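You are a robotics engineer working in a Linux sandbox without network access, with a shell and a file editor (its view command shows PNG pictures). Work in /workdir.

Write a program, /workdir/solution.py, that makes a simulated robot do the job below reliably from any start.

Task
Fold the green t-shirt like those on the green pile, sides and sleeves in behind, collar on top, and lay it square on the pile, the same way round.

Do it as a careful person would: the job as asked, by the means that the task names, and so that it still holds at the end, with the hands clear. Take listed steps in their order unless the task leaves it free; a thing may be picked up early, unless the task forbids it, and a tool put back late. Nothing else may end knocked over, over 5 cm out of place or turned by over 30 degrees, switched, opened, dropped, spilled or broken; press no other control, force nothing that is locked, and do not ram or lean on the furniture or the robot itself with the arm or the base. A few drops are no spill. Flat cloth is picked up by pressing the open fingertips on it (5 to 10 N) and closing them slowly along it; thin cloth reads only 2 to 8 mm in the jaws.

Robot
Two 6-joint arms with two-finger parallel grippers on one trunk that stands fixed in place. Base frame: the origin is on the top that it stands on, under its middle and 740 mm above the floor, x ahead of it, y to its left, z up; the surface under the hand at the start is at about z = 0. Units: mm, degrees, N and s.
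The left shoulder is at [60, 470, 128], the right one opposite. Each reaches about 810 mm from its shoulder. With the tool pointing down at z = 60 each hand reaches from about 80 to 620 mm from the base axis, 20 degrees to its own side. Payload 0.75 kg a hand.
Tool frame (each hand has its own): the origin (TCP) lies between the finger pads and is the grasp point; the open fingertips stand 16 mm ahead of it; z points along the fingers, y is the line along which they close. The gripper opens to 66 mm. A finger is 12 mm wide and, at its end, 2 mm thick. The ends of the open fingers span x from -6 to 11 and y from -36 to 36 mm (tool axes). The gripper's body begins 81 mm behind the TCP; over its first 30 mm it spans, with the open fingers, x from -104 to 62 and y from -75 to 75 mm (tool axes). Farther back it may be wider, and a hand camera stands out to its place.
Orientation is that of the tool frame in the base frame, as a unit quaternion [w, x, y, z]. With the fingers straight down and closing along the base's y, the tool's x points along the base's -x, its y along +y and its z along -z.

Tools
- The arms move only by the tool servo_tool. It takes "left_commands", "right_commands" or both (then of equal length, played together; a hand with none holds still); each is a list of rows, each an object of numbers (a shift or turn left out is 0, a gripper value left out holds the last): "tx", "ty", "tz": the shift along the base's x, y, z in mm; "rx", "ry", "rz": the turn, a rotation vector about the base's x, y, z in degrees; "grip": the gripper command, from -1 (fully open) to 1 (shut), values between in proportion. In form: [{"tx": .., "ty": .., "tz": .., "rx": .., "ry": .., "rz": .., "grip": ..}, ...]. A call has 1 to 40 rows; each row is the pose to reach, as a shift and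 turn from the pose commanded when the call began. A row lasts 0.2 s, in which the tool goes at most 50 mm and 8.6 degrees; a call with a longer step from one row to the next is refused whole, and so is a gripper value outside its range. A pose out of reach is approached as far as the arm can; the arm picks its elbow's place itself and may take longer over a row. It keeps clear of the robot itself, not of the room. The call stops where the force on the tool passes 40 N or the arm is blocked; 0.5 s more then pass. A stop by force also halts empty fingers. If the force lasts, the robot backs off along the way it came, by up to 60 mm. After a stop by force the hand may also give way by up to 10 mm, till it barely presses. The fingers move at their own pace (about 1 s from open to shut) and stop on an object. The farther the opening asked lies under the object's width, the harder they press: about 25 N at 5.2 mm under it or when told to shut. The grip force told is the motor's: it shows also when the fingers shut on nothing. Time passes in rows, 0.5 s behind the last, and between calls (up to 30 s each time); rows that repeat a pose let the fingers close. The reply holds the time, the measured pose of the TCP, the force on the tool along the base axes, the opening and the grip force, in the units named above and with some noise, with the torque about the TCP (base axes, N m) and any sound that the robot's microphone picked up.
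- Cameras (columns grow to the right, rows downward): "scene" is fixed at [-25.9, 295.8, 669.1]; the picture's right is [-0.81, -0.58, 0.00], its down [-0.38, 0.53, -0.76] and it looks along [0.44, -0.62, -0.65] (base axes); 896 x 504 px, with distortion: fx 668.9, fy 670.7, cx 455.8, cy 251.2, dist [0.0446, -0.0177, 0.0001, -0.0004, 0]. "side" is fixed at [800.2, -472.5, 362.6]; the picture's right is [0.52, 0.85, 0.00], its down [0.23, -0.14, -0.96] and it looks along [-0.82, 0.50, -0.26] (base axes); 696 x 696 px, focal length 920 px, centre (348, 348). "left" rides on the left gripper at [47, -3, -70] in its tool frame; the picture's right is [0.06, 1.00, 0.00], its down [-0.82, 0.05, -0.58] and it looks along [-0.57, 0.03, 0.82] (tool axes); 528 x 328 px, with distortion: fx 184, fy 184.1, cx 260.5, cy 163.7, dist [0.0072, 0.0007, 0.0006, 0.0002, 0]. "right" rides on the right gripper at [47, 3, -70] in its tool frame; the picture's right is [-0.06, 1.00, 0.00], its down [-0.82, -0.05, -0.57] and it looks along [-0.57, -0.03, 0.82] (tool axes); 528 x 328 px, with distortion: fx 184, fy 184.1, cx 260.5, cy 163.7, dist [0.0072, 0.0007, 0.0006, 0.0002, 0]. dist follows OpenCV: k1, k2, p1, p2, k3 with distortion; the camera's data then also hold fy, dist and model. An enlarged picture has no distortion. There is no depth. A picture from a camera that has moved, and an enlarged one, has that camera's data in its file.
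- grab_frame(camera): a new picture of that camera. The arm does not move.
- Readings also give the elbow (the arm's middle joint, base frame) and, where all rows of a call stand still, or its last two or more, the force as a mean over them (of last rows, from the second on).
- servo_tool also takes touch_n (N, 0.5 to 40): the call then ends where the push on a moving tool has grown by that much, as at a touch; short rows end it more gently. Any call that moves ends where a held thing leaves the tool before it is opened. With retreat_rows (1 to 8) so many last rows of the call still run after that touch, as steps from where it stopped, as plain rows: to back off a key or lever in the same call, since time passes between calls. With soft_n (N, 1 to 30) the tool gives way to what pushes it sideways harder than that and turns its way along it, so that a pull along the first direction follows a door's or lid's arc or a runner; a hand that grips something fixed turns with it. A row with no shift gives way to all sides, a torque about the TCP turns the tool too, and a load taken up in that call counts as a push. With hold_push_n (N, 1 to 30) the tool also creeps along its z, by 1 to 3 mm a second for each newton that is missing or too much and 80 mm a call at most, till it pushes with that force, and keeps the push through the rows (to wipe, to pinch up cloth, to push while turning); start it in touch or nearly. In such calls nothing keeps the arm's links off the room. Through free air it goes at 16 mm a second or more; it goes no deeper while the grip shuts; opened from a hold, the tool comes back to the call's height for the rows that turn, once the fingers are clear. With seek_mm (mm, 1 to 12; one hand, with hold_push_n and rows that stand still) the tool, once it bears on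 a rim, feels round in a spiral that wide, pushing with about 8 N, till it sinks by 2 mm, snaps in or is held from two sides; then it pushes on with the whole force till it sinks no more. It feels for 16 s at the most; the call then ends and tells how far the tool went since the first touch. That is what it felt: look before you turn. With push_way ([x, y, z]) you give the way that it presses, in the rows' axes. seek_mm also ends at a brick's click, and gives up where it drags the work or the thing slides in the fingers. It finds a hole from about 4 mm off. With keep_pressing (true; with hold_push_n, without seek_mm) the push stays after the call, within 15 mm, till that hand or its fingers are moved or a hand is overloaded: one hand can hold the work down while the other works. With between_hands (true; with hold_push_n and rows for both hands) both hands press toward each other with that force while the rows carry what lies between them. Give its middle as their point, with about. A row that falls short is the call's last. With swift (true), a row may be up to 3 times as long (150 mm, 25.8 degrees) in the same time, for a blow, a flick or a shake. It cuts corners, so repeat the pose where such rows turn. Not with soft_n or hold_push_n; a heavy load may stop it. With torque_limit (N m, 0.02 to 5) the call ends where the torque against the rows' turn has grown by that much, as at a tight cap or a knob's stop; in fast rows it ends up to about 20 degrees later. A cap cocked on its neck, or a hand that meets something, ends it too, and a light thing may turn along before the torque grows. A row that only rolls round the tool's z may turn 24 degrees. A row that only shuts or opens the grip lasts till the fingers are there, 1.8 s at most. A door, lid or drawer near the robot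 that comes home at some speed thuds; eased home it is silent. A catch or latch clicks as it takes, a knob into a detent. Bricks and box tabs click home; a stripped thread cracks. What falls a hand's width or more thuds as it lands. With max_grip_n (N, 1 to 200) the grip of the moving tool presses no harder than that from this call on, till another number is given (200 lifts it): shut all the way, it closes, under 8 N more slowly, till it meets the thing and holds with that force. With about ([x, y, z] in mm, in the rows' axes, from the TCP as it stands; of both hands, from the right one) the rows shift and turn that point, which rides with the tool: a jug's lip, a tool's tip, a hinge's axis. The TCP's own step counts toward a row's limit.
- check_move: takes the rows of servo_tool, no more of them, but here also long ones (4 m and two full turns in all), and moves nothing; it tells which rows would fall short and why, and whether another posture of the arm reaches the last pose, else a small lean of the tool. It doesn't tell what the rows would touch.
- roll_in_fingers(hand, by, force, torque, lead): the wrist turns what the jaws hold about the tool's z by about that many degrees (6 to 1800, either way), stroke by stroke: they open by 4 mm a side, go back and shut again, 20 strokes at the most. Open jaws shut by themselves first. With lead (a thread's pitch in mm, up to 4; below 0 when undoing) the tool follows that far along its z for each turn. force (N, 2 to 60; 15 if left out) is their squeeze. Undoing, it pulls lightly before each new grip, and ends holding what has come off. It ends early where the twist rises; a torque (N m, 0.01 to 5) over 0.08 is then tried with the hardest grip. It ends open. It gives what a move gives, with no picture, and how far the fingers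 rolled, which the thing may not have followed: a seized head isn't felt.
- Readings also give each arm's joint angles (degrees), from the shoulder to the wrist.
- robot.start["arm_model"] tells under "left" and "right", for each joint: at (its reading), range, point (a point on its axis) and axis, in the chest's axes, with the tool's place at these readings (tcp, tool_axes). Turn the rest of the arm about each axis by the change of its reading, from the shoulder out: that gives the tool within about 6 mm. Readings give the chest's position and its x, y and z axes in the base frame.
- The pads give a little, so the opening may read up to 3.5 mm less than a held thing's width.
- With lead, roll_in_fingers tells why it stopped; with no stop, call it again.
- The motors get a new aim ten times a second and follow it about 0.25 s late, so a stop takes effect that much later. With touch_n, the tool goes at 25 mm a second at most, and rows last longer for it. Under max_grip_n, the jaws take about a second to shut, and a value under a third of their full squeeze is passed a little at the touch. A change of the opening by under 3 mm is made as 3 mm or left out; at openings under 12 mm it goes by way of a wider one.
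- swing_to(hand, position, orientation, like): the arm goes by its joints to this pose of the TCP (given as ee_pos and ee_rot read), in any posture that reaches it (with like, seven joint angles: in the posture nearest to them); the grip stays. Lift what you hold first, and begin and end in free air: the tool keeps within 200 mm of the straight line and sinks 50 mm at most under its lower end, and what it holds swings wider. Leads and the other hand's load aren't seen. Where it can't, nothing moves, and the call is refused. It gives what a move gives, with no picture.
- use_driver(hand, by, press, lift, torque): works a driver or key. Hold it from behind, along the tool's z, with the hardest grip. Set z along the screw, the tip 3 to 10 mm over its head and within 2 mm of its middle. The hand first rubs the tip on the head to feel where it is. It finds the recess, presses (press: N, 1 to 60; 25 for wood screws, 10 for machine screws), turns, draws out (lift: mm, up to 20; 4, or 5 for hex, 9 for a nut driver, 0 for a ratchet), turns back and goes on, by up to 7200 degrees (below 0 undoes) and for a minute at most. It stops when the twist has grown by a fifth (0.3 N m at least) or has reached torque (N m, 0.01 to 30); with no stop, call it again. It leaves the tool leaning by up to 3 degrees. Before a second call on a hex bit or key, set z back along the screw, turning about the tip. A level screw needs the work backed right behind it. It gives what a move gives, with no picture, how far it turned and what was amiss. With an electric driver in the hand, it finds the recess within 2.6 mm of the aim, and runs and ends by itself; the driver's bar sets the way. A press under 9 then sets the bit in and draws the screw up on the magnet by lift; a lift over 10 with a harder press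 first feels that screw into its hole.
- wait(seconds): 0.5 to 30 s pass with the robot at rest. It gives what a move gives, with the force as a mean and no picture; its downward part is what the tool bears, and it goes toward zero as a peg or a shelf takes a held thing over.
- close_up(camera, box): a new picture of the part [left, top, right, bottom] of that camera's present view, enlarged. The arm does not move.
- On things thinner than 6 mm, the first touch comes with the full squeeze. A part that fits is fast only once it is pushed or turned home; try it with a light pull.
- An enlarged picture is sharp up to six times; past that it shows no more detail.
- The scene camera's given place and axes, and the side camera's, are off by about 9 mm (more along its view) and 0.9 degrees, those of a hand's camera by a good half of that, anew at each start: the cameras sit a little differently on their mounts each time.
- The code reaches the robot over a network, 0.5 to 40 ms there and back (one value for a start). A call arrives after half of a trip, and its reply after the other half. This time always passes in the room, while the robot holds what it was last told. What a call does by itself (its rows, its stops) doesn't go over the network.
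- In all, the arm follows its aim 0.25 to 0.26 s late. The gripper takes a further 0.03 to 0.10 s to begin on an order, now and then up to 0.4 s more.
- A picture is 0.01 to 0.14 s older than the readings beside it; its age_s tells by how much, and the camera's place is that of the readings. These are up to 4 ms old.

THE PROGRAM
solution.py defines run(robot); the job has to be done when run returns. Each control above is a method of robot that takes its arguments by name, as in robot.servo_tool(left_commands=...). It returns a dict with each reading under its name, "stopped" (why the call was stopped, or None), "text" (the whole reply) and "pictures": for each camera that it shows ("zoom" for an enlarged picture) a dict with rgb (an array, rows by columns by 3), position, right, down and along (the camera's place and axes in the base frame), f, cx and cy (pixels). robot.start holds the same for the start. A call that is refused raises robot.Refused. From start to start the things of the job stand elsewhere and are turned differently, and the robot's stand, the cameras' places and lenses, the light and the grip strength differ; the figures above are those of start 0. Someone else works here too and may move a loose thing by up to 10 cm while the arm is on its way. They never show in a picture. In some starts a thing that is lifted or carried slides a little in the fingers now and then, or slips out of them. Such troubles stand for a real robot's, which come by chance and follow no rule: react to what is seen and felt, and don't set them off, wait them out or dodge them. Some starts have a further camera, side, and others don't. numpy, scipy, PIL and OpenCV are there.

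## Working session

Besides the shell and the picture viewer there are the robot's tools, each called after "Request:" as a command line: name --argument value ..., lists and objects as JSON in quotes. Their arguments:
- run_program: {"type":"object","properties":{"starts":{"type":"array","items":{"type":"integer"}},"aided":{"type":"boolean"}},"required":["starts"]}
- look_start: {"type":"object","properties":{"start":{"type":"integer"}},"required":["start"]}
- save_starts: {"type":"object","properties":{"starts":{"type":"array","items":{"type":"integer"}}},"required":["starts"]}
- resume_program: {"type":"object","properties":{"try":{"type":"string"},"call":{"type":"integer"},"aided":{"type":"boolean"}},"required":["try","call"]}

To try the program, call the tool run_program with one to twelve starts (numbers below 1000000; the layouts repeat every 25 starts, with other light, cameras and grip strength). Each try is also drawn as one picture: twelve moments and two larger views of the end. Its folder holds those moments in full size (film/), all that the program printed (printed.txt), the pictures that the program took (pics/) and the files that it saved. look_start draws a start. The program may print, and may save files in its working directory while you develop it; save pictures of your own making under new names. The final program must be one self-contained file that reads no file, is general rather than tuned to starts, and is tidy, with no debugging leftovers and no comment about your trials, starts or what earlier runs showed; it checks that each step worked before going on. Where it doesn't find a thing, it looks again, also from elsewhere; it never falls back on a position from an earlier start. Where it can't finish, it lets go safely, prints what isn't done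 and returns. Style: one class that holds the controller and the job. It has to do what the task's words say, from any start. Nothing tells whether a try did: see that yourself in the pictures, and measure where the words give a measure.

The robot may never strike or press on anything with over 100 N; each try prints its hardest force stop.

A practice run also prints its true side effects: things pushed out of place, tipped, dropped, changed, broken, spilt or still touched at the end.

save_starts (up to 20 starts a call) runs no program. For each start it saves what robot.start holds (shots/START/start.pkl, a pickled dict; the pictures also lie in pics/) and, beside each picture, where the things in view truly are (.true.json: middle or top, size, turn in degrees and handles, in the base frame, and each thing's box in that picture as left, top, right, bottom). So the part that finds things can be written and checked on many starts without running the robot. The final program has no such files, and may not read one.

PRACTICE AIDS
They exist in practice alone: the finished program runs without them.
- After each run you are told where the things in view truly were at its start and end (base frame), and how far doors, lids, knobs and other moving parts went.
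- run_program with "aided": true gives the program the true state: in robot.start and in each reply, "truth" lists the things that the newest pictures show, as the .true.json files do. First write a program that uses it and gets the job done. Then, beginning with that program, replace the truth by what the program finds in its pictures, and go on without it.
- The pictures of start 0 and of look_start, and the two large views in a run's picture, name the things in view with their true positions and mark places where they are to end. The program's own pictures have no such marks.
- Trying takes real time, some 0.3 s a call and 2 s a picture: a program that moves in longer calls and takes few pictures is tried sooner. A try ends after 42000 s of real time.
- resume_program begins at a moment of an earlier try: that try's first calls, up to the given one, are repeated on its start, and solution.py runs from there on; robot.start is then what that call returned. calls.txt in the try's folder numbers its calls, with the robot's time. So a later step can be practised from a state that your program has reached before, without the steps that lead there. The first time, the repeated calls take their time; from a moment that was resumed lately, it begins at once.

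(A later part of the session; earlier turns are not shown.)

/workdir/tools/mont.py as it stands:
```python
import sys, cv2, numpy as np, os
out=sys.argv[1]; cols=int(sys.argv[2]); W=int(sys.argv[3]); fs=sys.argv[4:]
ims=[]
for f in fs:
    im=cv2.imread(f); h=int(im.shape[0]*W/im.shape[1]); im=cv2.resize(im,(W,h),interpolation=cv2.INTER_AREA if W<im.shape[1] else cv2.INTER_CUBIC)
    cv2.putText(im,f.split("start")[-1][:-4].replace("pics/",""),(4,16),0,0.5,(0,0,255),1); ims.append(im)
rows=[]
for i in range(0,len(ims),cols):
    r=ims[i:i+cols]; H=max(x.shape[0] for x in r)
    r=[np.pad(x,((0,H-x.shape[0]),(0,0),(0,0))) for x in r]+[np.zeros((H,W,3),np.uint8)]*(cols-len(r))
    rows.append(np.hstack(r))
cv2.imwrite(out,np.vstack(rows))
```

View /workdir/view/m.jpg

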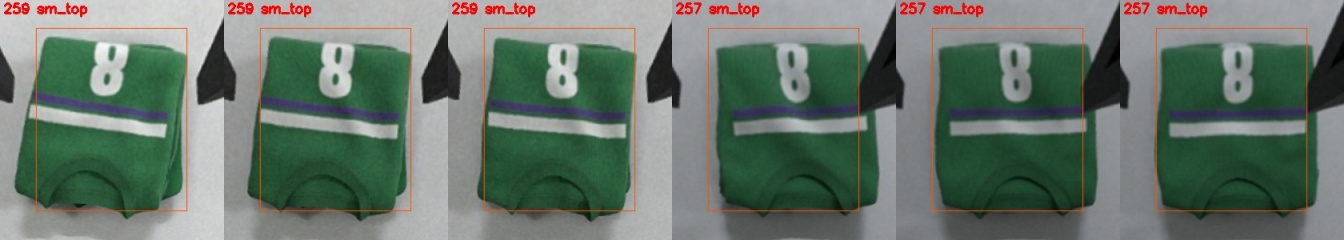

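```bash
cd /workdir && cp solution.py src/final_070.py && tail -5 solution.py && python3 -m pyflakes solution.py 2>/dev/null
```

```text
        self.park(*HANDS)


def run(robot):
    ShirtFolder(robot).work()
```

Request:
run_program --starts '[261,262,263,264,265,266,267,268,269,270,271,272]'

```text
start 261: the program ran to its end; ended at 244 s after 153 calls; force stops 0; side effects: none; picture: runs/070_start261/film.png
truly, at the start (base frame, mm): green t-shirt middle [279.0, -100.0, 2.0], its own corners (two of the hem, then the upper outer ends) [[510.0, 67.0, 2.0], [510.0, -266.0, 2.0], [164.0, -352.0, 3.0], [164.0, 152.0, 3.0]], the middle of its top edge [76.0, -100.0, 2.0], 100% lying open; folded green t-shirt middle [305.0, 344.0, 31.0], turned 92.0 degrees; folded green t-shirt middle [306.0, 352.0, 10.0], turned 90.0 degrees
truly, at the end (base frame, mm): green t-shirt middle [309.0, 345.0, 53.0], its own corners (two of the hem, then the upper outer ends) [[225.0, 314.0, 49.0], [214.0, 373.0, 49.0], [286.0, 305.0, 51.0], [297.0, 384.0, 53.0]], the middle of its top edge [206.0, 344.0, 44.0], 27% lying open; folded green t-shirt middle [301.0, 345.0, 31.0], turned 92.0 degrees; folded green t-shirt middle [301.0, 343.0, 10.0], turned 89.0 degrees
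The shirt lies folded on the pile.

start 262: the program ran to its end; ended at 253 s after 153 calls; force stops 0; side effects: none; picture: runs/070_start262/film.png
truly, at the start (base frame, mm): green t-shirt middle [279.0, -100.0, 2.0], its own corners (two of the hem, then the upper outer ends) [[510.0, 67.0, 2.0], [510.0, -266.0, 2.0], [164.0, -352.0, 3.0], [164.0, 152.0, 3.0]], the middle of its top edge [76.0, -100.0, 2.0], 100% lying open; folded green t-shirt middle [389.0, 244.0, 31.0], turned 103.0 degrees; folded green t-shirt middle [386.0, 246.0, 10.0], turned 100.0 degrees
truly, at the end (base frame, mm): green t-shirt middle [403.0, 254.0, 53.0], its own corners (two of the hem, then the upper outer ends) [[307.0, 187.0, 47.0], [307.0, 277.0, 53.0], [393.0, 196.0, 51.0], [378.0, 299.0, 65.0]], the middle of its top edge [295.0, 227.0, 43.0], 27% lying open; folded green t-shirt middle [395.0, 251.0, 31.0], turned 102.0 degrees; folded green t-shirt middle [392.0, 247.0, 10.0], turned 101.0 degrees
The shirt lies folded on the pile.

start 263: the program ran to its end; ended at 245 s after 156 calls; force stops 0; side effects: none; picture: runs/070_start263/film.png
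truly, at the start (base frame, mm): green t-shirt middle [279.0, -100.0, 2.0], its own corners (two of the hem, then the upper outer ends) [[510.0, 67.0, 2.0], [510.0, -266.0, 2.0], [164.0, -352.0, 3.0], [164.0, 152.0, 3.0]], the middle of its top edge [76.0, -100.0, 2.0], 100% lying open; folded green t-shirt middle [296.0, 381.0, 31.0], turned 72.0 degrees; folded green t-shirt middle [301.0, 388.0, 10.0], turned 70.0 degrees
truly, at the end (base frame, mm): green t-shirt middle [305.0, 374.0, 53.0], its own corners (two of the hem, then the upper outer ends) [[196.0, 368.0, 48.0], [223.0, 436.0, 46.0], [274.0, 337.0, 48.0], [304.0, 422.0, 55.0]], the middle of its top edge [204.0, 408.0, 46.0], 27% lying open; folded green t-shirt middle [294.0, 377.0, 31.0], turned 70.0 degrees; folded green t-shirt middle [295.0, 377.0, 10.0], turned 69.0 degrees
The shirt lies folded on the pile.

start 264: the program ran to its end; ended at 237 s after 153 calls; force stops 0; side effects: none; picture: runs/070_start264/film.png
truly, at the start (base frame, mm): green t-shirt middle [279.0, -100.0, 2.0], its own corners (two of the hem, then the upper outer ends) [[510.0, 67.0, 2.0], [510.0, -266.0, 2.0], [164.0, -352.0, 3.0], [164.0, 152.0, 3.0]], the middle of its top edge [76.0, -100.0, 2.0], 100% lying open; folded green t-shirt middle [314.0, 266.0, 31.0], turned 88.0 degrees; folded green t-shirt middle [316.0, 277.0, 10.0], turned 85.0 degrees
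truly, at the end (base frame, mm): green t-shirt middle [322.0, 267.0, 54.0], its own corners (two of the hem, then the upper outer ends) [[224.0, 223.0, 51.0], [225.0, 310.0, 44.0], [304.0, 234.0, 47.0], [313.0, 294.0, 50.0]], the middle of its top edge [218.0, 274.0, 43.0], 27% lying open; folded green t-shirt middle [319.0, 270.0, 31.0], turned 88.0 degrees; folded green t-shirt middle [318.0, 271.0, 10.0], turned 86.0 degrees
The shirt lies folded on the pile.

start 265: the program ran to its end; ended at 234 s after 156 calls; force stops 0; side effects: none; picture: runs/070_start265/film.png
truly, at the start (base frame, mm): green t-shirt middle [279.0, -100.0, 2.0], its own corners (two of the hem, then the upper outer ends) [[510.0, 67.0, 2.0], [511.0, -266.0, 2.0], [164.0, -352.0, 3.0], [164.0, 153.0, 3.0]], the middle of its top edge [76.0, -100.0, 2.0], 100% lying open; folded green t-shirt middle [287.0, 329.0, 31.0], turned 74.0 degrees; folded green t-shirt middle [292.0, 337.0, 10.0], turned 72.0 degrees
truly, at the end (base frame, mm): green t-shirt middle [307.0, 323.0, 53.0], its own corners (two of the hem, then the upper outer ends) [[221.0, 332.0, 47.0], [263.0, 434.0, 55.0], [247.0, 315.0, 51.0], [290.0, 349.0, 50.0]], the middle of its top edge [205.0, 367.0, 43.0], 28% lying open; folded green t-shirt middle [287.0, 327.0, 31.0], turned 73.0 degrees; folded green t-shirt middle [288.0, 329.0, 10.0], turned 71.0 degrees
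The shirt lies folded on the pile.

start 266: the program ran to its end; ended at 232 s after 156 calls; force stops 0; side effects: none; picture: runs/070_start266/film.png
truly, at the start (base frame, mm): green t-shirt middle [279.0, -100.0, 2.0], its own corners (two of the hem, then the upper outer ends) [[510.0, 67.0, 2.0], [510.0, -266.0, 2.0], [164.0, -352.0, 3.0], [164.0, 152.0, 3.0]], the middle of its top edge [76.0, -100.0, 2.0], 100% lying open; folded green t-shirt middle [376.0, 331.0, 31.0], turned 108.0 degrees; folded green t-shirt middle [374.0, 336.0, 10.0], turned 106.0 degrees
truly, at the end (base frame, mm): green t-shirt middle [382.0, 338.0, 53.0], its own corners (two of the hem, then the upper outer ends) [[291.0, 287.0, 49.0], [288.0, 338.0, 47.0], [371.0, 279.0, 51.0], [338.0, 389.0, 58.0]], the middle of its top edge [284.0, 301.0, 49.0], 25% lying open; folded green t-shirt middle [376.0, 341.0, 31.0], turned 108.0 degrees; folded green t-shirt middle [373.0, 338.0, 10.0], turned 106.0 degrees
The shirt lies folded on the pile.

start 267: the program ran to its end; ended at 243 s after 153 calls; force stops 0; side effects: none; picture: runs/070_start267/film.png
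truly, at the start (base frame, mm): green t-shirt middle [279.0, -100.0, 2.0], its own corners (two of the hem, then the upper outer ends) [[510.0, 67.0, 2.0], [511.0, -266.0, 2.0], [164.0, -352.0, 3.0], [164.0, 153.0, 3.0]], the middle of its top edge [76.0, -100.0, 2.0], 100% lying open; folded green t-shirt middle [360.0, 307.0, 31.0], turned 96.0 degrees; folded green t-shirt middle [358.0, 311.0, 10.0], turned 94.0 degrees
truly, at the end (base frame, mm): green t-shirt middle [372.0, 313.0, 53.0], its own corners (two of the hem, then the upper outer ends) [[283.0, 272.0, 49.0], [276.0, 337.0, 46.0], [353.0, 270.0, 51.0], [353.0, 349.0, 52.0]], the middle of its top edge [265.0, 301.0, 43.0], 27% lying open; folded green t-shirt middle [365.0, 309.0, 31.0], turned 95.0 degrees; folded green t-shirt middle [361.0, 307.0, 10.0], turned 93.0 degrees
The shirt lies folded on the pile.

start 268: the program ran to its end; ended at 254 s after 164 calls; force stops 0; side effects: none; picture: runs/070_start268/film.png
truly, at the start (base frame, mm): green t-shirt middle [279.0, -100.0, 2.0], its own corners (two of the hem, then the upper outer ends) [[510.0, 67.0, 2.0], [510.0, -266.0, 2.0], [164.0, -352.0, 3.0], [164.0, 152.0, 3.0]], the middle of its top edge [76.0, -100.0, 2.0], 100% lying open; folded green t-shirt middle [400.0, 289.0, 31.0], turned 96.0 degrees; folded green t-shirt middle [398.0, 293.0, 10.0], turned 94.0 degrees
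truly, at the end (base frame, mm): green t-shirt middle [406.0, 304.0, 53.0], its own corners (two of the hem, then the upper outer ends) [[315.0, 232.0, 45.0], [302.0, 363.0, 44.0], [395.0, 269.0, 46.0], [402.0, 308.0, 54.0]], the middle of its top edge [289.0, 289.0, 41.0], 30% lying open; folded green t-shirt middle [404.0, 294.0, 31.0], turned 96.0 degrees; folded green t-shirt middle [401.0, 291.0, 10.0], turned 95.0 degrees
The shirt lies folded on the pile.

start 269: the program ran to its end; ended at 239 s after 156 calls; force stops 0; side effects: none; picture: runs/070_start269/film.png
truly, at the start (base frame, mm): green t-shirt middle [279.0, -100.0, 2.0], its own corners (two of the hem, then the upper outer ends) [[510.0, 67.0, 2.0], [511.0, -266.0, 2.0], [164.0, -352.0, 3.0], [164.0, 153.0, 3.0]], the middle of its top edge [76.0, -100.0, 2.0], 100% lying open; folded green t-shirt middle [350.0, 352.0, 31.0], turned 58.0 degrees; folded green t-shirt middle [357.0, 354.0, 10.0], turned 55.0 degrees
truly, at the end (base frame, mm): green t-shirt middle [351.0, 341.0, 53.0], its own corners (two of the hem, then the upper outer ends) [[243.0, 361.0, 43.0], [293.0, 427.0, 45.0], [301.0, 324.0, 48.0], [362.0, 393.0, 55.0]], the middle of its top edge [264.0, 405.0, 44.0], 28% lying open; folded green t-shirt middle [344.0, 349.0, 31.0], turned 55.0 degrees; folded green t-shirt middle [346.0, 344.0, 10.0], turned 54.0 degrees
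The shirt lies folded on the pile.

start 270: the program ran to its end; ended at 235 s after 153 calls; force stops 0; side effects: none; picture: runs/070_start270/film.png
truly, at the start (base frame, mm): green t-shirt middle [279.0, -100.0, 2.0], its own corners (two of the hem, then the upper outer ends) [[510.0, 67.0, 2.0], [511.0, -266.0, 2.0], [164.0, -352.0, 3.0], [164.0, 153.0, 3.0]], the middle of its top edge [76.0, -100.0, 2.0], 100% lying open; folded green t-shirt middle [320.0, 260.0, 31.0], turned 87.0 degrees; folded green t-shirt middle [322.0, 271.0, 10.0], turned 84.0 degrees
truly, at the end (base frame, mm): green t-shirt middle [330.0, 265.0, 54.0], its own corners (two of the hem, then the upper outer ends) [[230.0, 232.0, 45.0], [228.0, 316.0, 47.0], [303.0, 228.0, 53.0], [335.0, 304.0, 54.0]], the middle of its top edge [227.0, 276.0, 45.0], 27% lying open; folded green t-shirt middle [320.0, 262.0, 31.0], turned 84.0 degrees; folded green t-shirt middle [319.0, 269.0, 10.0], turned 83.0 degrees
The shirt lies folded on the pile.

start 271: the program ran to its end; ended at 247 s after 153 calls; force stops 0; side effects: none; picture: runs/070_start271/film.png
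truly, at the start (base frame, mm): green t-shirt middle [279.0, -100.0, 2.0], its own corners (two of the hem, then the upper outer ends) [[510.0, 67.0, 2.0], [510.0, -266.0, 2.0], [164.0, -352.0, 3.0], [164.0, 152.0, 3.0]], the middle of its top edge [76.0, -100.0, 2.0], 100% lying open; folded green t-shirt middle [261.0, 280.0, 31.0], turned 80.0 degrees; folded green t-shirt middle [265.0, 292.0, 10.0], turned 77.0 degrees
truly, at the end (base frame, mm): green t-shirt middle [267.0, 276.0, 53.0], its own corners (two of the hem, then the upper outer ends) [[176.0, 267.0, 49.0], [187.0, 309.0, 54.0], [233.0, 242.0, 51.0], [246.0, 330.0, 55.0]], the middle of its top edge [164.0, 298.0, 48.0], 27% lying open; folded green t-shirt middle [263.0, 278.0, 31.0], turned 78.0 degrees; folded green t-shirt middle [263.0, 284.0, 10.0], turned 76.0 degrees
The shirt lies folded on the pile.

start 272: the program ran to its end; ended at 240 s after 153 calls; force stops 0; side effects: none; picture: runs/070_start272/film.png
truly, at the start (base frame, mm): green t-shirt middle [279.0, -100.0, 2.0], its own corners (two of the hem, then the upper outer ends) [[510.0, 67.0, 2.0], [510.0, -266.0, 2.0], [164.0, -352.0, 3.0], [164.0, 152.0, 3.0]], the middle of its top edge [76.0, -100.0, 2.0], 100% lying open; folded green t-shirt middle [338.0, 300.0, 31.0], turned 92.0 degrees; folded green t-shirt middle [338.0, 307.0, 10.0], turned 90.0 degrees
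truly, at the end (base frame, mm): green t-shirt middle [353.0, 300.0, 53.0], its own corners (two of the hem, then the upper outer ends) [[267.0, 289.0, 48.0], [244.0, 338.0, 46.0], [327.0, 257.0, 55.0], [351.0, 295.0, 58.0]], the middle of its top edge [249.0, 296.0, 46.0], 26% lying open; folded green t-shirt middle [337.0, 299.0, 31.0], turned 91.0 degrees; folded green t-shirt middle [336.0, 301.0, 10.0], turned 89.0 degrees
The shirt lies folded on the pile.
```

Request:
save_starts --starts '[261,262,263,264,265,266,267,268,269,270,271,272]'

```text
shots/261: start.pkl, pics/000_scene.true.json, pics/000_right.true.json, pics/000_left.true.json, pics/000_side.true.json
shots/262: start.pkl, pics/000_scene.true.json, pics/000_right.true.json, pics/000_left.true.json, pics/000_side.true.json
shots/263: start.pkl, pics/000_scene.true.json, pics/000_right.true.json, pics/000_left.true.json, pics/000_side.true.json
shots/264: start.pkl, pics/000_scene.true.json, pics/000_right.true.json, pics/000_left.true.json, pics/000_side.true.json
shots/265: start.pkl, pics/000_scene.true.json, pics/000_right.true.json, pics/000_left.true.json, pics/000_side.true.json
shots/266: start.pkl, pics/000_scene.true.json, pics/000_right.true.json, pics/000_left.true.json, pics/000_side.true.json
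shots/267: start.pkl, pics/000_scene.true.json, pics/000_right.true.json, pics/000_left.true.json, pics/000_side.true.json
shots/268: start.pkl, pics/000_scene.true.json, pics/000_right.true.json, pics/000_left.true.json, pics/000_side.true.json
shots/269: start.pkl, pics/000_scene.true.json, pics/000_right.true.json, pics/000_left.true.json, pics/000_side.true.json
shots/270: start.pkl, pics/000_scene.true.json, pics/000_right.true.json, pics/000_left.true.json, pics/000_side.true.json
shots/271: start.pkl, pics/000_scene.true.json, pics/000_right.true.json, pics/000_left.true.json, pics/000_side.true.json
shots/272: start.pkl, pics/000_scene.true.json, pics/000_right.true.json, pics/000_left.true.json, pics/000_side.true.json
```

```bash
cd /workdir && cat > view/t070.txt <<'EOF'
261 305 344 309 345 206 344 301 345 92
262 389 244 403 254 295 227 395 251 102
263 296 381 305 374 204 408 294 377 70
264 314 266 322 267 218 274 319 270 88
265 287 329 307 323 205 367 287 327 73
266 376 331 382 338 284 301 376 341 108
267 360 307 372 313 265 301 365 309 95
268 400 289 406 304 289 289 404 294 96
269 350 352 351 341 264 405 344 349 55
270 320 260 330 265 227 276 320 262 84
271 261 280 267 276 164 298 263 278 78
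272 338 300 353 300 249 296 337 299 91
EOF
python3 tools/judge.py 070 view/t070.txt && python3 tools/mont.py view/m.jpg 4 400 view/j/start26[1-9].jpg view/j/start27[0-2].jpg
```

```text
261 stack 218x191 (pile 222x180) turn  0.0 | true mid   8  -0 neck  -95   2 | pile moved 4
262 stack 226x185 (pile 224x177) turn  0.0 | true mid   8   1 neck -103  -3 | pile moved 9
263 stack 224x188 (pile 224x177) turn  2.5 | true mid  11   1 neck  -95  -2 | pile moved 4
264 stack 216x192 (pile 226x179) turn -1.0 | true mid   3  -3 neck -101   0 | pile moved 6
265 stack 235x189 (pile 223x177) turn -3.0 | true mid  20   2 neck  -90  14 | pile moved 2
266 stack 220x177 (pile 224x178) turn  1.0 | true mid   5  -5 neck -100 -10 | pile moved 10
267 stack 219x194 (pile 226x180) turn -1.0 | true mid   7   3 neck -100   1 | pile moved 5
268 stack 237x194 (pile 224x179) turn  3.0 | true mid   3  10 neck -115   7 | pile moved 6
269 stack 222x191 (pile 224x180) turn  0.0 | true mid  10  -3 neck  -98  -0 | pile moved 7
270 stack 220x193 (pile 222x176) turn  0.0 | true mid  10   4 neck  -94   4 | pile moved 2
271 stack 220x187 (pile 224x178) turn  2.0 | true mid   4  -1 neck -101  -1 | pile moved 3
272 stack 226x180 (pile 224x177) turn -2.5 | true mid  16   1 neck  -88  -1 | pile moved 1
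```

View /workdir/view/m.jpg

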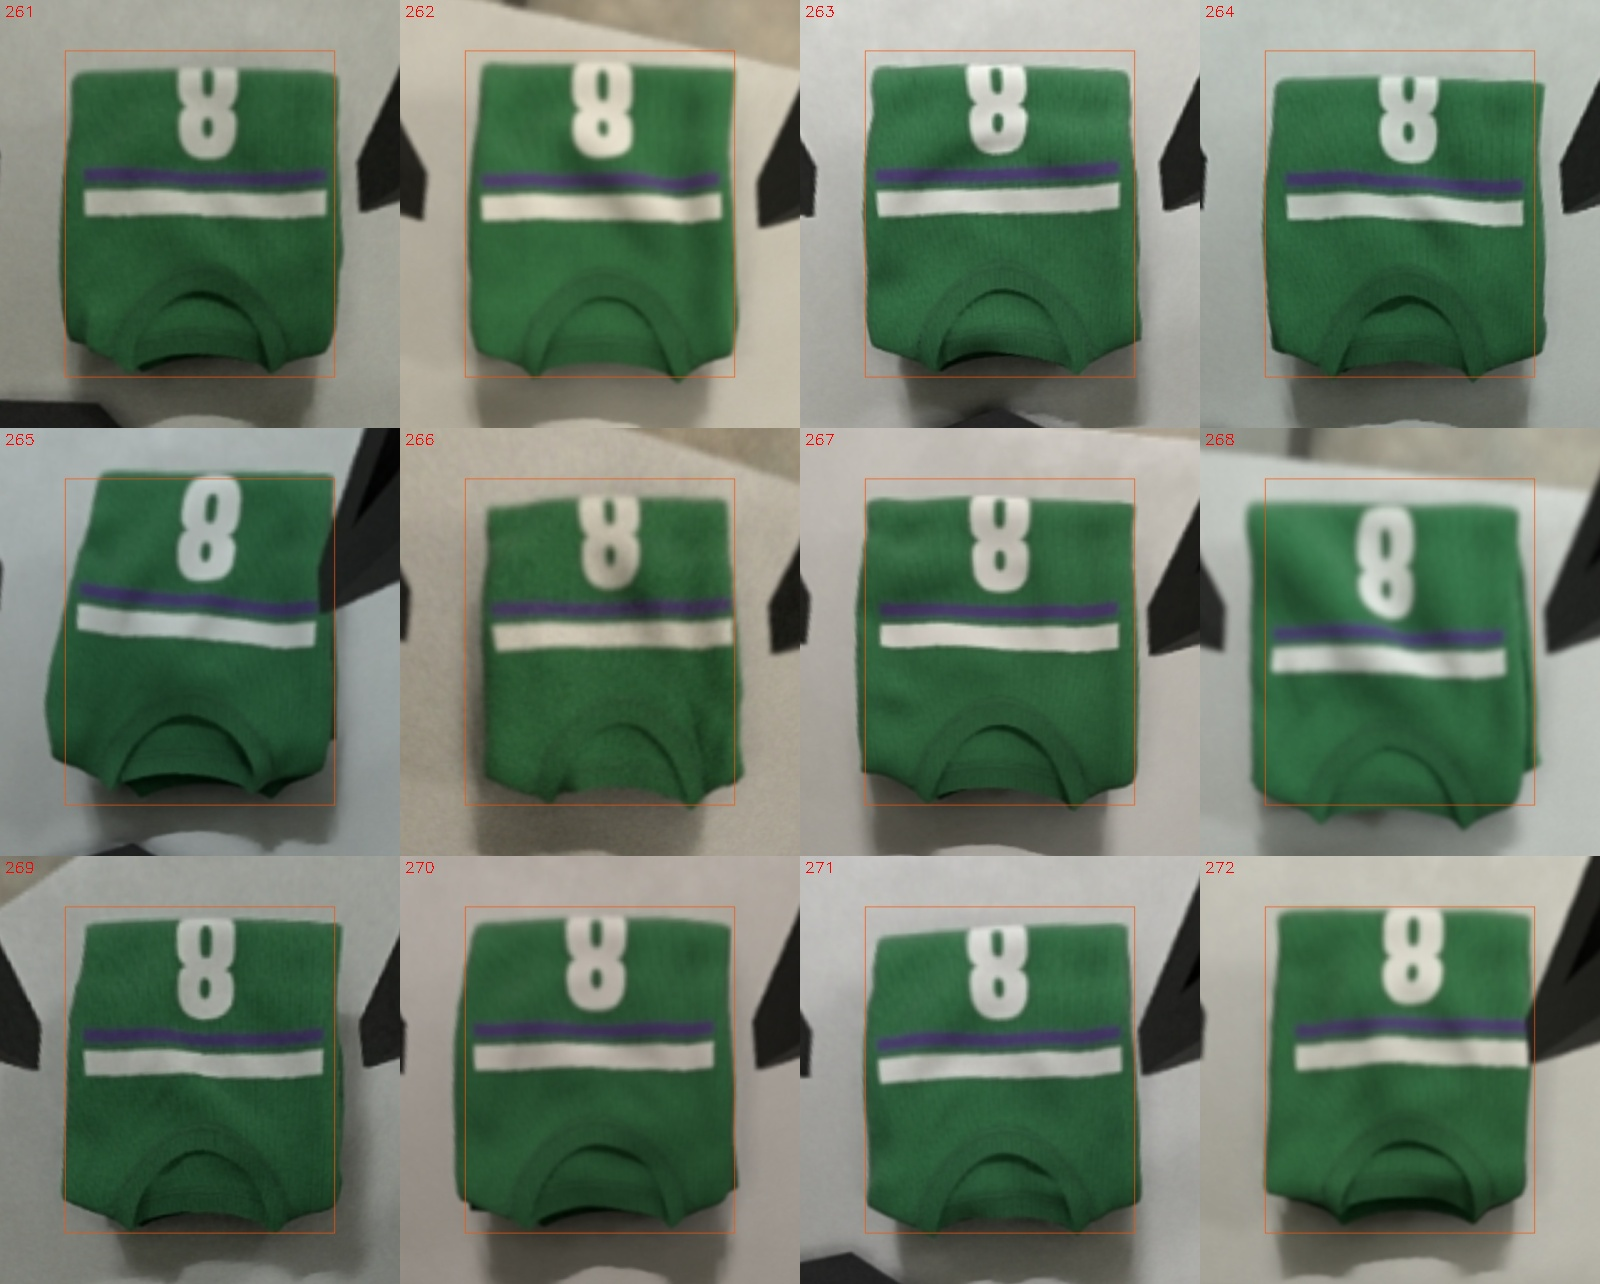

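```bash
cd /workdir && python3 tools/replay.py 070 265 268 && ls runs/070_start265/film && python3 tools/mont.py view/m.jpg 6 250 $(ls view/r/start265* | sed -n '1,3p;7,8p') $(ls view/r/start268*| sed -n '1,3p;7,10p')
```

```text
265 top 39.0 pile [293.71241329 325.26835152] -15.5
   084_right.png 7 [ 296. -101.] 0.0 456 167
   109_right.png 12 [ 184. -100.] 2.5 240 172
   119_right.png 12 [ 264. -136.] -3.5 233 173
   /123_left.png 56 [287. 327.] -15.0 206 164
   /135_left.png 32 [277. 146.] 9.0 222 175
   138_right.png 12 [ 264. -136.] -3.5 234 172
   /171_left.png 56 [285. 151.] 5.0 236 190
   /184_left.png 56 [301. 326.] -20.0 235 189
268 top 37.0 pile [406.29556599 287.53694571] 5.5
   081_right.png 7 [296. -97.] 0.0 460 183
   106_right.png 12 [187. -93.] 0.0 232 191
   116_right.png 12 [ 257. -132.] -5.0 230 194
   /120_left.png 32 [405. 288.] 6.5 220 175
   /132_left.png 56 [419. 145.] 9.0 203 163
   135_right.png 12 [ 257. -132.] -5.0 229 195
   /168_left.png 56 [415. 158.] 10.5 228 199
   /180_left.png 56 [411. 149.] 10.0 232 196
   /194_left.png 56 [396. 299.] 8.0 234 195
00_0s.png
01_23s.png
02_34s.png
03_57s.png
04_74s.png
05_94s.png
06_108s.png
07_127s.png
08_153s.png
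09_179s.png
10_200s.png
11_234s.png
```

View /workdir/view/m.jpg

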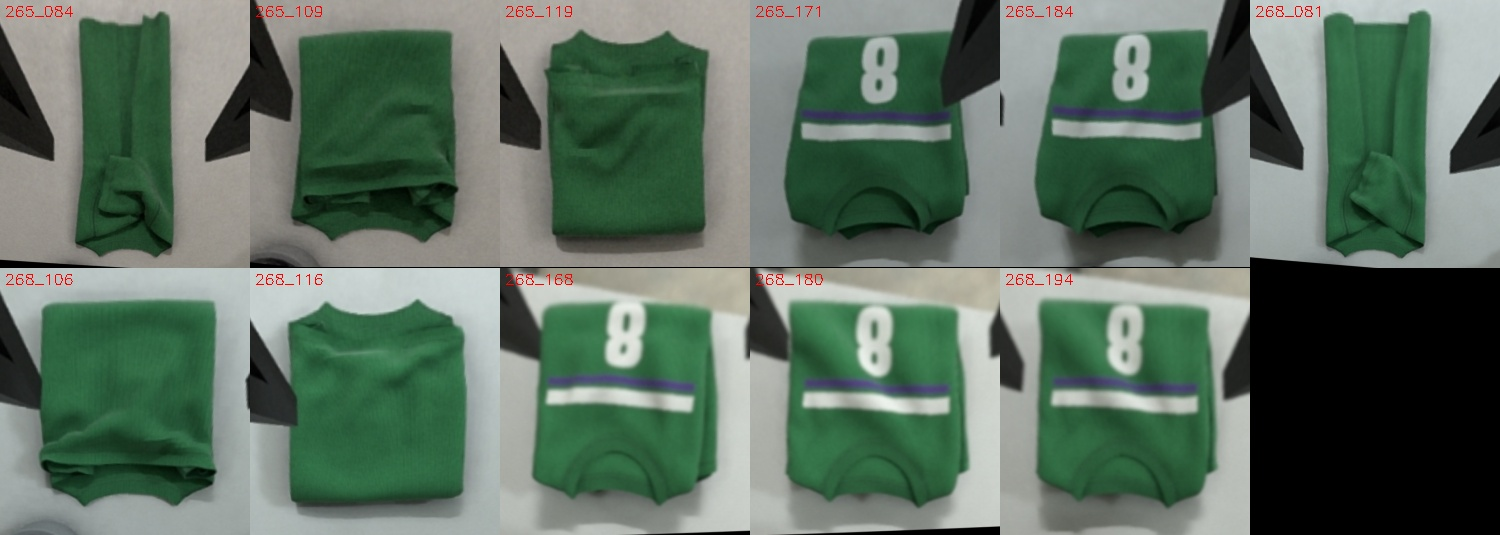

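View /workdir/runs/070_start265/film.png

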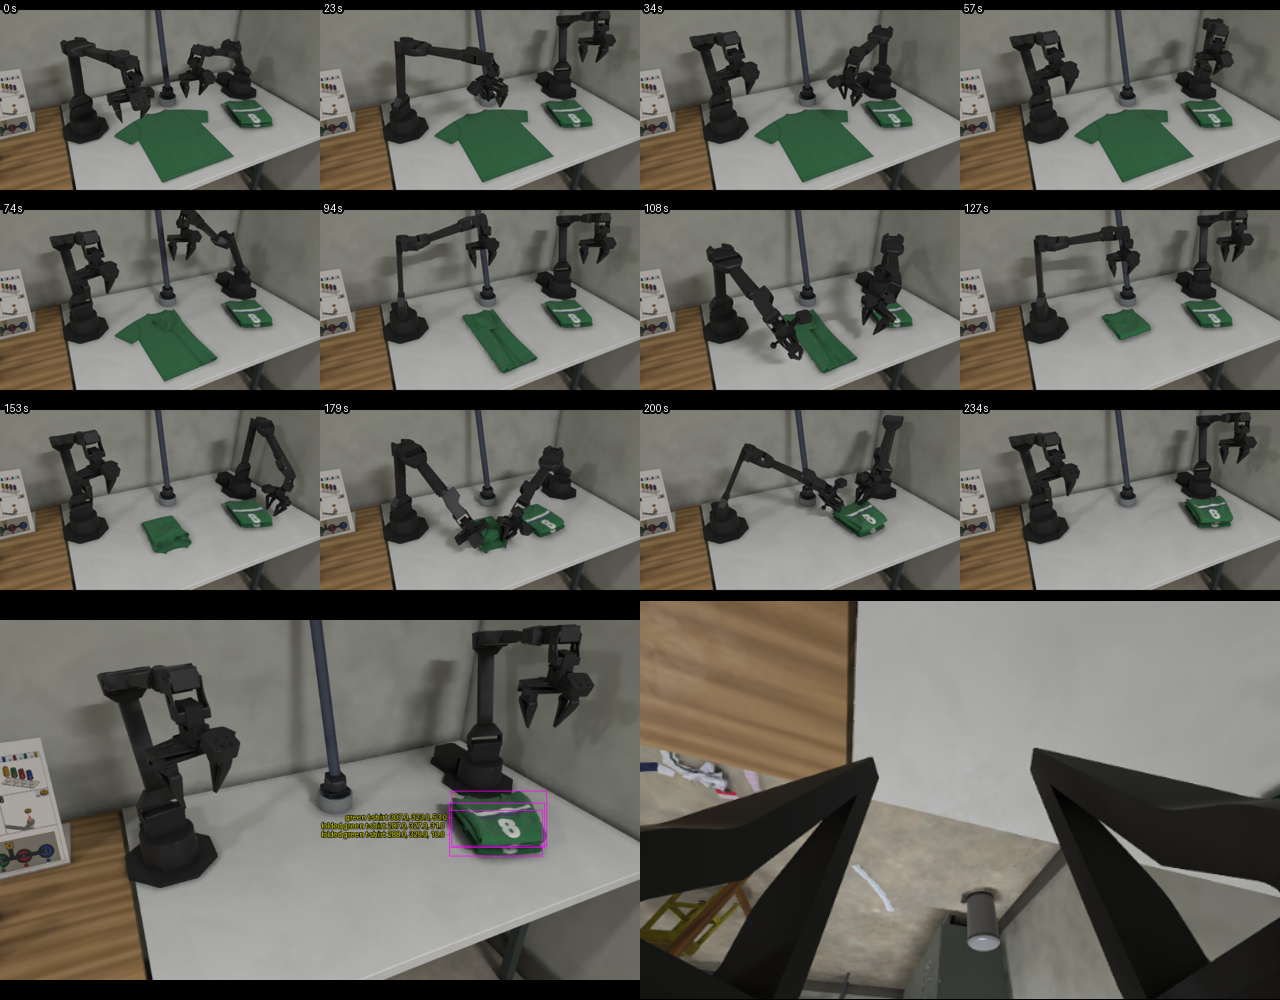

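Request:
run_program --starts '[273,274,275,276,277,278,279,280,281,282,283,284]'

```text
start 273: the program ran to its end; ended at 239 s after 156 calls; force stops 0; side effects: none; picture: runs/072_start273/film.png
truly, at the start (base frame, mm): green t-shirt middle [279.0, -100.0, 2.0], its own corners (two of the hem, then the upper outer ends) [[510.0, 67.0, 2.0], [510.0, -266.0, 2.0], [164.0, -352.0, 3.0], [164.0, 152.0, 3.0]], the middle of its top edge [76.0, -100.0, 2.0], 100% lying open; folded green t-shirt middle [325.0, 319.0, 31.0], turned 75.0 degrees; folded green t-shirt middle [329.0, 327.0, 10.0], turned 72.0 degrees
truly, at the end (base frame, mm): green t-shirt middle [327.0, 321.0, 54.0], its own corners (two of the hem, then the upper outer ends) [[232.0, 309.0, 50.0], [248.0, 372.0, 50.0], [298.0, 293.0, 47.0], [333.0, 348.0, 51.0]], the middle of its top edge [220.0, 353.0, 43.0], 29% lying open; folded green t-shirt middle [318.0, 320.0, 31.0], turned 73.0 degrees; folded green t-shirt middle [319.0, 322.0, 10.0], turned 71.0 degrees
The shirt lies folded on the pile.

start 274: the program ran to its end; ended at 237 s after 153 calls; force stops 0; side effects: none; picture: runs/072_start274/film.png
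truly, at the start (base frame, mm): green t-shirt middle [279.0, -100.0, 2.0], its own corners (two of the hem, then the upper outer ends) [[510.0, 67.0, 2.0], [510.0, -266.0, 2.0], [164.0, -352.0, 3.0], [164.0, 152.0, 3.0]], the middle of its top edge [76.0, -100.0, 2.0], 100% lying open; folded green t-shirt middle [381.0, 242.0, 31.0], turned 80.0 degrees; folded green t-shirt middle [385.0, 255.0, 10.0], turned 78.0 degrees
truly, at the end (base frame, mm): green t-shirt middle [397.0, 241.0, 54.0], its own corners (two of the hem, then the upper outer ends) [[296.0, 228.0, 44.0], [312.0, 283.0, 45.0], [365.0, 187.0, 51.0], [392.0, 271.0, 52.0]], the middle of its top edge [291.0, 254.0, 43.0], 26% lying open; folded green t-shirt middle [387.0, 244.0, 31.0], turned 78.0 degrees; folded green t-shirt middle [387.0, 251.0, 10.0], turned 78.0 degrees
The shirt lies folded on the pile.

start 275: the program ran to its end; ended at 248 s after 164 calls; force stops 0; side effects: none; picture: runs/072_start275/film.png
truly, at the start (base frame, mm): green t-shirt middle [279.0, -100.0, 2.0], its own corners (two of the hem, then the upper outer ends) [[510.0, 67.0, 2.0], [510.0, -266.0, 2.0], [164.0, -352.0, 3.0], [164.0, 152.0, 3.0]], the middle of its top edge [76.0, -100.0, 2.0], 100% lying open; folded green t-shirt middle [388.0, 282.0, 31.0], turned 80.0 degrees; folded green t-shirt middle [391.0, 294.0, 10.0], turned 77.0 degrees
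truly, at the end (base frame, mm): green t-shirt middle [391.0, 291.0, 53.0], its own corners (two of the hem, then the upper outer ends) [[293.0, 284.0, 53.0], [299.0, 353.0, 48.0], [369.0, 247.0, 51.0], [381.0, 345.0, 55.0]], the middle of its top edge [285.0, 302.0, 45.0], 27% lying open; folded green t-shirt middle [384.0, 283.0, 31.0], turned 79.0 degrees; folded green t-shirt middle [385.0, 291.0, 10.0], turned 78.0 degrees
The shirt lies folded on the pile.

start 276: the program ran to its end; ended at 238 s after 156 calls; force stops 0; side effects: none; picture: runs/072_start276/film.png
truly, at the start (base frame, mm): green t-shirt middle [279.0, -100.0, 2.0], its own corners (two of the hem, then the upper outer ends) [[510.0, 67.0, 2.0], [511.0, -266.0, 2.0], [164.0, -352.0, 3.0], [164.0, 153.0, 3.0]], the middle of its top edge [76.0, -100.0, 2.0], 100% lying open; folded green t-shirt middle [374.0, 284.0, 31.0], turned 107.0 degrees; folded green t-shirt middle [372.0, 287.0, 10.0], turned 104.0 degrees
truly, at the end (base frame, mm): green t-shirt middle [382.0, 293.0, 53.0], its own corners (two of the hem, then the upper outer ends) [[302.0, 218.0, 48.0], [277.0, 321.0, 48.0], [366.0, 235.0, 52.0], [351.0, 343.0, 55.0]], the middle of its top edge [280.0, 257.0, 46.0], 27% lying open; folded green t-shirt middle [372.0, 298.0, 31.0], turned 108.0 degrees; folded green t-shirt middle [372.0, 291.0, 10.0], turned 105.0 degrees
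The shirt lies folded on the pile.

start 277: the program ran to its end; ended at 271 s after 175 calls; force stops 0; side effects: none; picture: runs/072_start277/film.png
truly, at the start (base frame, mm): green t-shirt middle [279.0, -100.0, 2.0], its own corners (two of the hem, then the upper outer ends) [[510.0, 67.0, 2.0], [511.0, -266.0, 2.0], [164.0, -352.0, 3.0], [164.0, 153.0, 3.0]], the middle of its top edge [76.0, -100.0, 2.0], 100% lying open; folded green t-shirt middle [247.0, 269.0, 31.0], turned 85.0 degrees; folded green t-shirt middle [249.0, 282.0, 10.0], turned 83.0 degrees
truly, at the end (base frame, mm): green t-shirt middle [253.0, 272.0, 53.0], its own corners (two of the hem, then the upper outer ends) [[159.0, 248.0, 51.0], [179.0, 376.0, 42.0], [211.0, 249.0, 47.0], [229.0, 319.0, 52.0]], the middle of its top edge [142.0, 297.0, 43.0], 29% lying open; folded green t-shirt middle [245.0, 270.0, 31.0], turned 84.0 degrees; folded green t-shirt middle [246.0, 275.0, 10.0], turned 82.0 degrees
The shirt lies folded on the pile.

start 278: the program ran to its end; ended at 241 s after 153 calls; force stops 0; side effects: none; picture: runs/072_start278/film.png
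truly, at the start (base frame, mm): green t-shirt middle [279.0, -100.0, 2.0], its own corners (two of the hem, then the upper outer ends) [[510.0, 67.0, 2.0], [511.0, -266.0, 2.0], [164.0, -352.0, 3.0], [164.0, 153.0, 3.0]], the middle of its top edge [76.0, -100.0, 2.0], 100% lying open; folded green t-shirt middle [350.0, 247.0, 31.0], turned 94.0 degrees; folded green t-shirt middle [348.0, 253.0, 10.0], turned 92.0 degrees
truly, at the end (base frame, mm): green t-shirt middle [374.0, 253.0, 54.0], its own corners (two of the hem, then the upper outer ends) [[282.0, 215.0, 46.0], [288.0, 295.0, 48.0], [339.0, 227.0, 47.0], [385.0, 255.0, 55.0]], the middle of its top edge [265.0, 247.0, 43.0], 28% lying open; folded green t-shirt middle [362.0, 255.0, 31.0], turned 95.0 degrees; folded green t-shirt middle [358.0, 252.0, 10.0], turned 92.0 degrees
The shirt lies folded on the pile.

start 279: the program ran to its end; ended at 242 s after 153 calls; force stops 0; side effects: none; picture: runs/072_start279/film.png
truly, at the start (base frame, mm): green t-shirt middle [279.0, -100.0, 2.0], its own corners (two of the hem, then the upper outer ends) [[510.0, 67.0, 2.0], [510.0, -266.0, 2.0], [164.0, -352.0, 3.0], [164.0, 152.0, 3.0]], the middle of its top edge [76.0, -100.0, 2.0], 100% lying open; folded green t-shirt middle [359.0, 368.0, 31.0], turned 90.0 degrees; folded green t-shirt middle [360.0, 377.0, 10.0], turned 88.0 degrees
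truly, at the end (base frame, mm): green t-shirt middle [376.0, 366.0, 52.0], its own corners (two of the hem, then the upper outer ends) [[281.0, 343.0, 50.0], [272.0, 402.0, 53.0], [349.0, 323.0, 51.0], [354.0, 396.0, 51.0]], the middle of its top edge [269.0, 366.0, 44.0], 28% lying open; folded green t-shirt middle [364.0, 370.0, 31.0], turned 89.0 degrees
The shirt lies folded on the pile.

start 280: the program ran to its end; ended at 240 s after 153 calls; force stops 0; side effects: none; picture: runs/072_start280/film.png
truly, at the start (base frame, mm): green t-shirt middle [279.0, -100.0, 2.0], its own corners (two of the hem, then the upper outer ends) [[510.0, 67.0, 2.0], [510.0, -266.0, 2.0], [164.0, -352.0, 3.0], [164.0, 152.0, 3.0]], the middle of its top edge [76.0, -100.0, 2.0], 100% lying open; folded green t-shirt middle [359.0, 378.0, 31.0], turned 93.0 degrees; folded green t-shirt middle [358.0, 385.0, 10.0], turned 91.0 degrees
truly, at the end (base frame, mm): green t-shirt middle [358.0, 382.0, 52.0], its own corners (two of the hem, then the upper outer ends) [[255.0, 349.0, 45.0], [263.0, 403.0, 49.0], [334.0, 316.0, 51.0], [329.0, 439.0, 55.0]], the middle of its top edge [248.0, 376.0, 43.0], 27% lying open; folded green t-shirt middle [350.0, 379.0, 31.0], turned 91.0 degrees; folded green t-shirt middle [347.0, 381.0, 10.0], turned 91.0 degrees
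The shirt lies folded on the pile.

start 281: the program ran to its end; ended at 246 s after 156 calls; force stops 0; side effects: none; picture: runs/072_start281/film.png
truly, at the start (base frame, mm): green t-shirt middle [279.0, -100.0, 2.0], its own corners (two of the hem, then the upper outer ends) [[510.0, 67.0, 2.0], [511.0, -266.0, 2.0], [164.0, -352.0, 3.0], [164.0, 153.0, 3.0]], the middle of its top edge [76.0, -100.0, 2.0], 100% lying open; folded green t-shirt middle [317.0, 309.0, 31.0], turned 115.0 degrees; folded green t-shirt middle [315.0, 319.0, 10.0], turned 113.0 degrees
truly, at the end (base frame, mm): green t-shirt middle [326.0, 319.0, 54.0], its own corners (two of the hem, then the upper outer ends) [[245.0, 243.0, 46.0], [223.0, 302.0, 45.0], [325.0, 259.0, 52.0], [296.0, 359.0, 55.0]], the middle of its top edge [237.0, 276.0, 47.0], 26% lying open; folded green t-shirt middle [323.0, 319.0, 31.0], turned 114.0 degrees; folded green t-shirt middle [322.0, 322.0, 10.0], turned 112.0 degrees
The shirt lies folded on the pile.

start 282: the program ran to its end; ended at 235 s after 153 calls; force stops 0; side effects: none; picture: runs/072_start282/film.png
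truly, at the start (base frame, mm): green t-shirt middle [279.0, -100.0, 2.0], its own corners (two of the hem, then the upper outer ends) [[510.0, 67.0, 2.0], [511.0, -266.0, 2.0], [164.0, -352.0, 3.0], [164.0, 153.0, 3.0]], the middle of its top edge [76.0, -100.0, 2.0], 100% lying open; folded green t-shirt middle [357.0, 386.0, 31.0], turned 82.0 degrees; folded green t-shirt middle [360.0, 399.0, 10.0], turned 79.0 degrees
truly, at the end (base frame, mm): green t-shirt middle [358.0, 379.0, 55.0], its own corners (two of the hem, then the upper outer ends) [[264.0, 381.0, 51.0], [278.0, 413.0, 47.0], [303.0, 340.0, 54.0], [348.0, 379.0, 55.0]], the middle of its top edge [254.0, 391.0, 43.0], 25% lying open; folded green t-shirt middle [356.0, 383.0, 31.0], turned 79.0 degrees; folded green t-shirt middle [356.0, 390.0, 10.0], turned 78.0 degrees
The shirt lies folded on the pile.

start 283: the program ran to its end; ended at 247 s after 156 calls; force stops 0; side effects: none; picture: runs/072_start283/film.png
truly, at the start (base frame, mm): green t-shirt middle [279.0, -100.0, 2.0], its own corners (two of the hem, then the upper outer ends) [[510.0, 67.0, 2.0], [511.0, -266.0, 2.0], [164.0, -352.0, 3.0], [164.0, 153.0, 3.0]], the middle of its top edge [76.0, -100.0, 2.0], 100% lying open; folded green t-shirt middle [348.0, 352.0, 31.0], turned 113.0 degrees; folded green t-shirt middle [346.0, 361.0, 10.0], turned 111.0 degrees
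truly, at the end (base frame, mm): green t-shirt middle [350.0, 360.0, 54.0], its own corners (two of the hem, then the upper outer ends) [[273.0, 278.0, 45.0], [261.0, 345.0, 49.0], [352.0, 303.0, 54.0], [319.0, 398.0, 55.0]], the middle of its top edge [258.0, 314.0, 48.0], 26% lying open; folded green t-shirt middle [344.0, 362.0, 31.0], turned 113.0 degrees; folded green t-shirt middle [344.0, 362.0, 10.0], turned 110.0 degrees
The shirt lies folded on the pile.

start 284: the program ran to its end; ended at 246 s after 167 calls; force stops 0; side effects: none; picture: runs/072_start284/film.png
truly, at the start (base frame, mm): green t-shirt middle [279.0, -100.0, 2.0], its own corners (two of the hem, then the upper outer ends) [[510.0, 67.0, 2.0], [511.0, -266.0, 2.0], [164.0, -352.0, 3.0], [164.0, 153.0, 3.0]], the middle of its top edge [76.0, -100.0, 2.0], 100% lying open; folded green t-shirt middle [271.0, 291.0, 31.0], turned 74.0 degrees; folded green t-shirt middle [276.0, 299.0, 10.0], turned 71.0 degrees
truly, at the end (base frame, mm): green t-shirt middle [268.0, 284.0, 54.0], its own corners (two of the hem, then the upper outer ends) [[170.0, 283.0, 47.0], [205.0, 340.0, 48.0], [228.0, 254.0, 54.0], [265.0, 319.0, 55.0]], the middle of its top edge [164.0, 310.0, 43.0], 26% lying open; folded green t-shirt middle [269.0, 287.0, 31.0], turned 71.0 degrees; folded green t-shirt middle [269.0, 287.0, 10.0], turned 70.0 degrees
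The shirt lies folded on the pile.
```

Request:
save_starts --starts '[273,274,275,276,277,278,279,280,281,282,283,284]'

```text
shots/273: start.pkl, pics/000_scene.true.json, pics/000_right.true.json, pics/000_left.true.json, pics/000_side.true.json
shots/274: start.pkl, pics/000_scene.true.json, pics/000_right.true.json, pics/000_left.true.json, pics/000_side.true.json
shots/275: start.pkl, pics/000_scene.true.json, pics/000_right.true.json, pics/000_left.true.json, pics/000_side.true.json
shots/276: start.pkl, pics/000_scene.true.json, pics/000_right.true.json, pics/000_left.true.json, pics/000_side.true.json
shots/277: start.pkl, pics/000_scene.true.json, pics/000_right.true.json, pics/000_left.true.json, pics/000_side.true.json
shots/278: start.pkl, pics/000_scene.true.json, pics/000_right.true.json, pics/000_left.true.json, pics/000_side.true.json
shots/279: start.pkl, pics/000_scene.true.json, pics/000_right.true.json, pics/000_left.true.json, pics/000_side.true.json
shots/280: start.pkl, pics/000_scene.true.json, pics/000_right.true.json, pics/000_left.true.json, pics/000_side.true.json
shots/281: start.pkl, pics/000_scene.true.json, pics/000_right.true.json, pics/000_left.true.json, pics/000_side.true.json
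shots/282: start.pkl, pics/000_scene.true.json, pics/000_right.true.json, pics/000_left.true.json, pics/000_side.true.json
shots/283: start.pkl, pics/000_scene.true.json, pics/000_right.true.json, pics/000_left.true.json, pics/000_side.true.json
shots/284: start.pkl, pics/000_scene.true.json, pics/000_right.true.json, pics/000_left.true.json, pics/000_side.true.json
```

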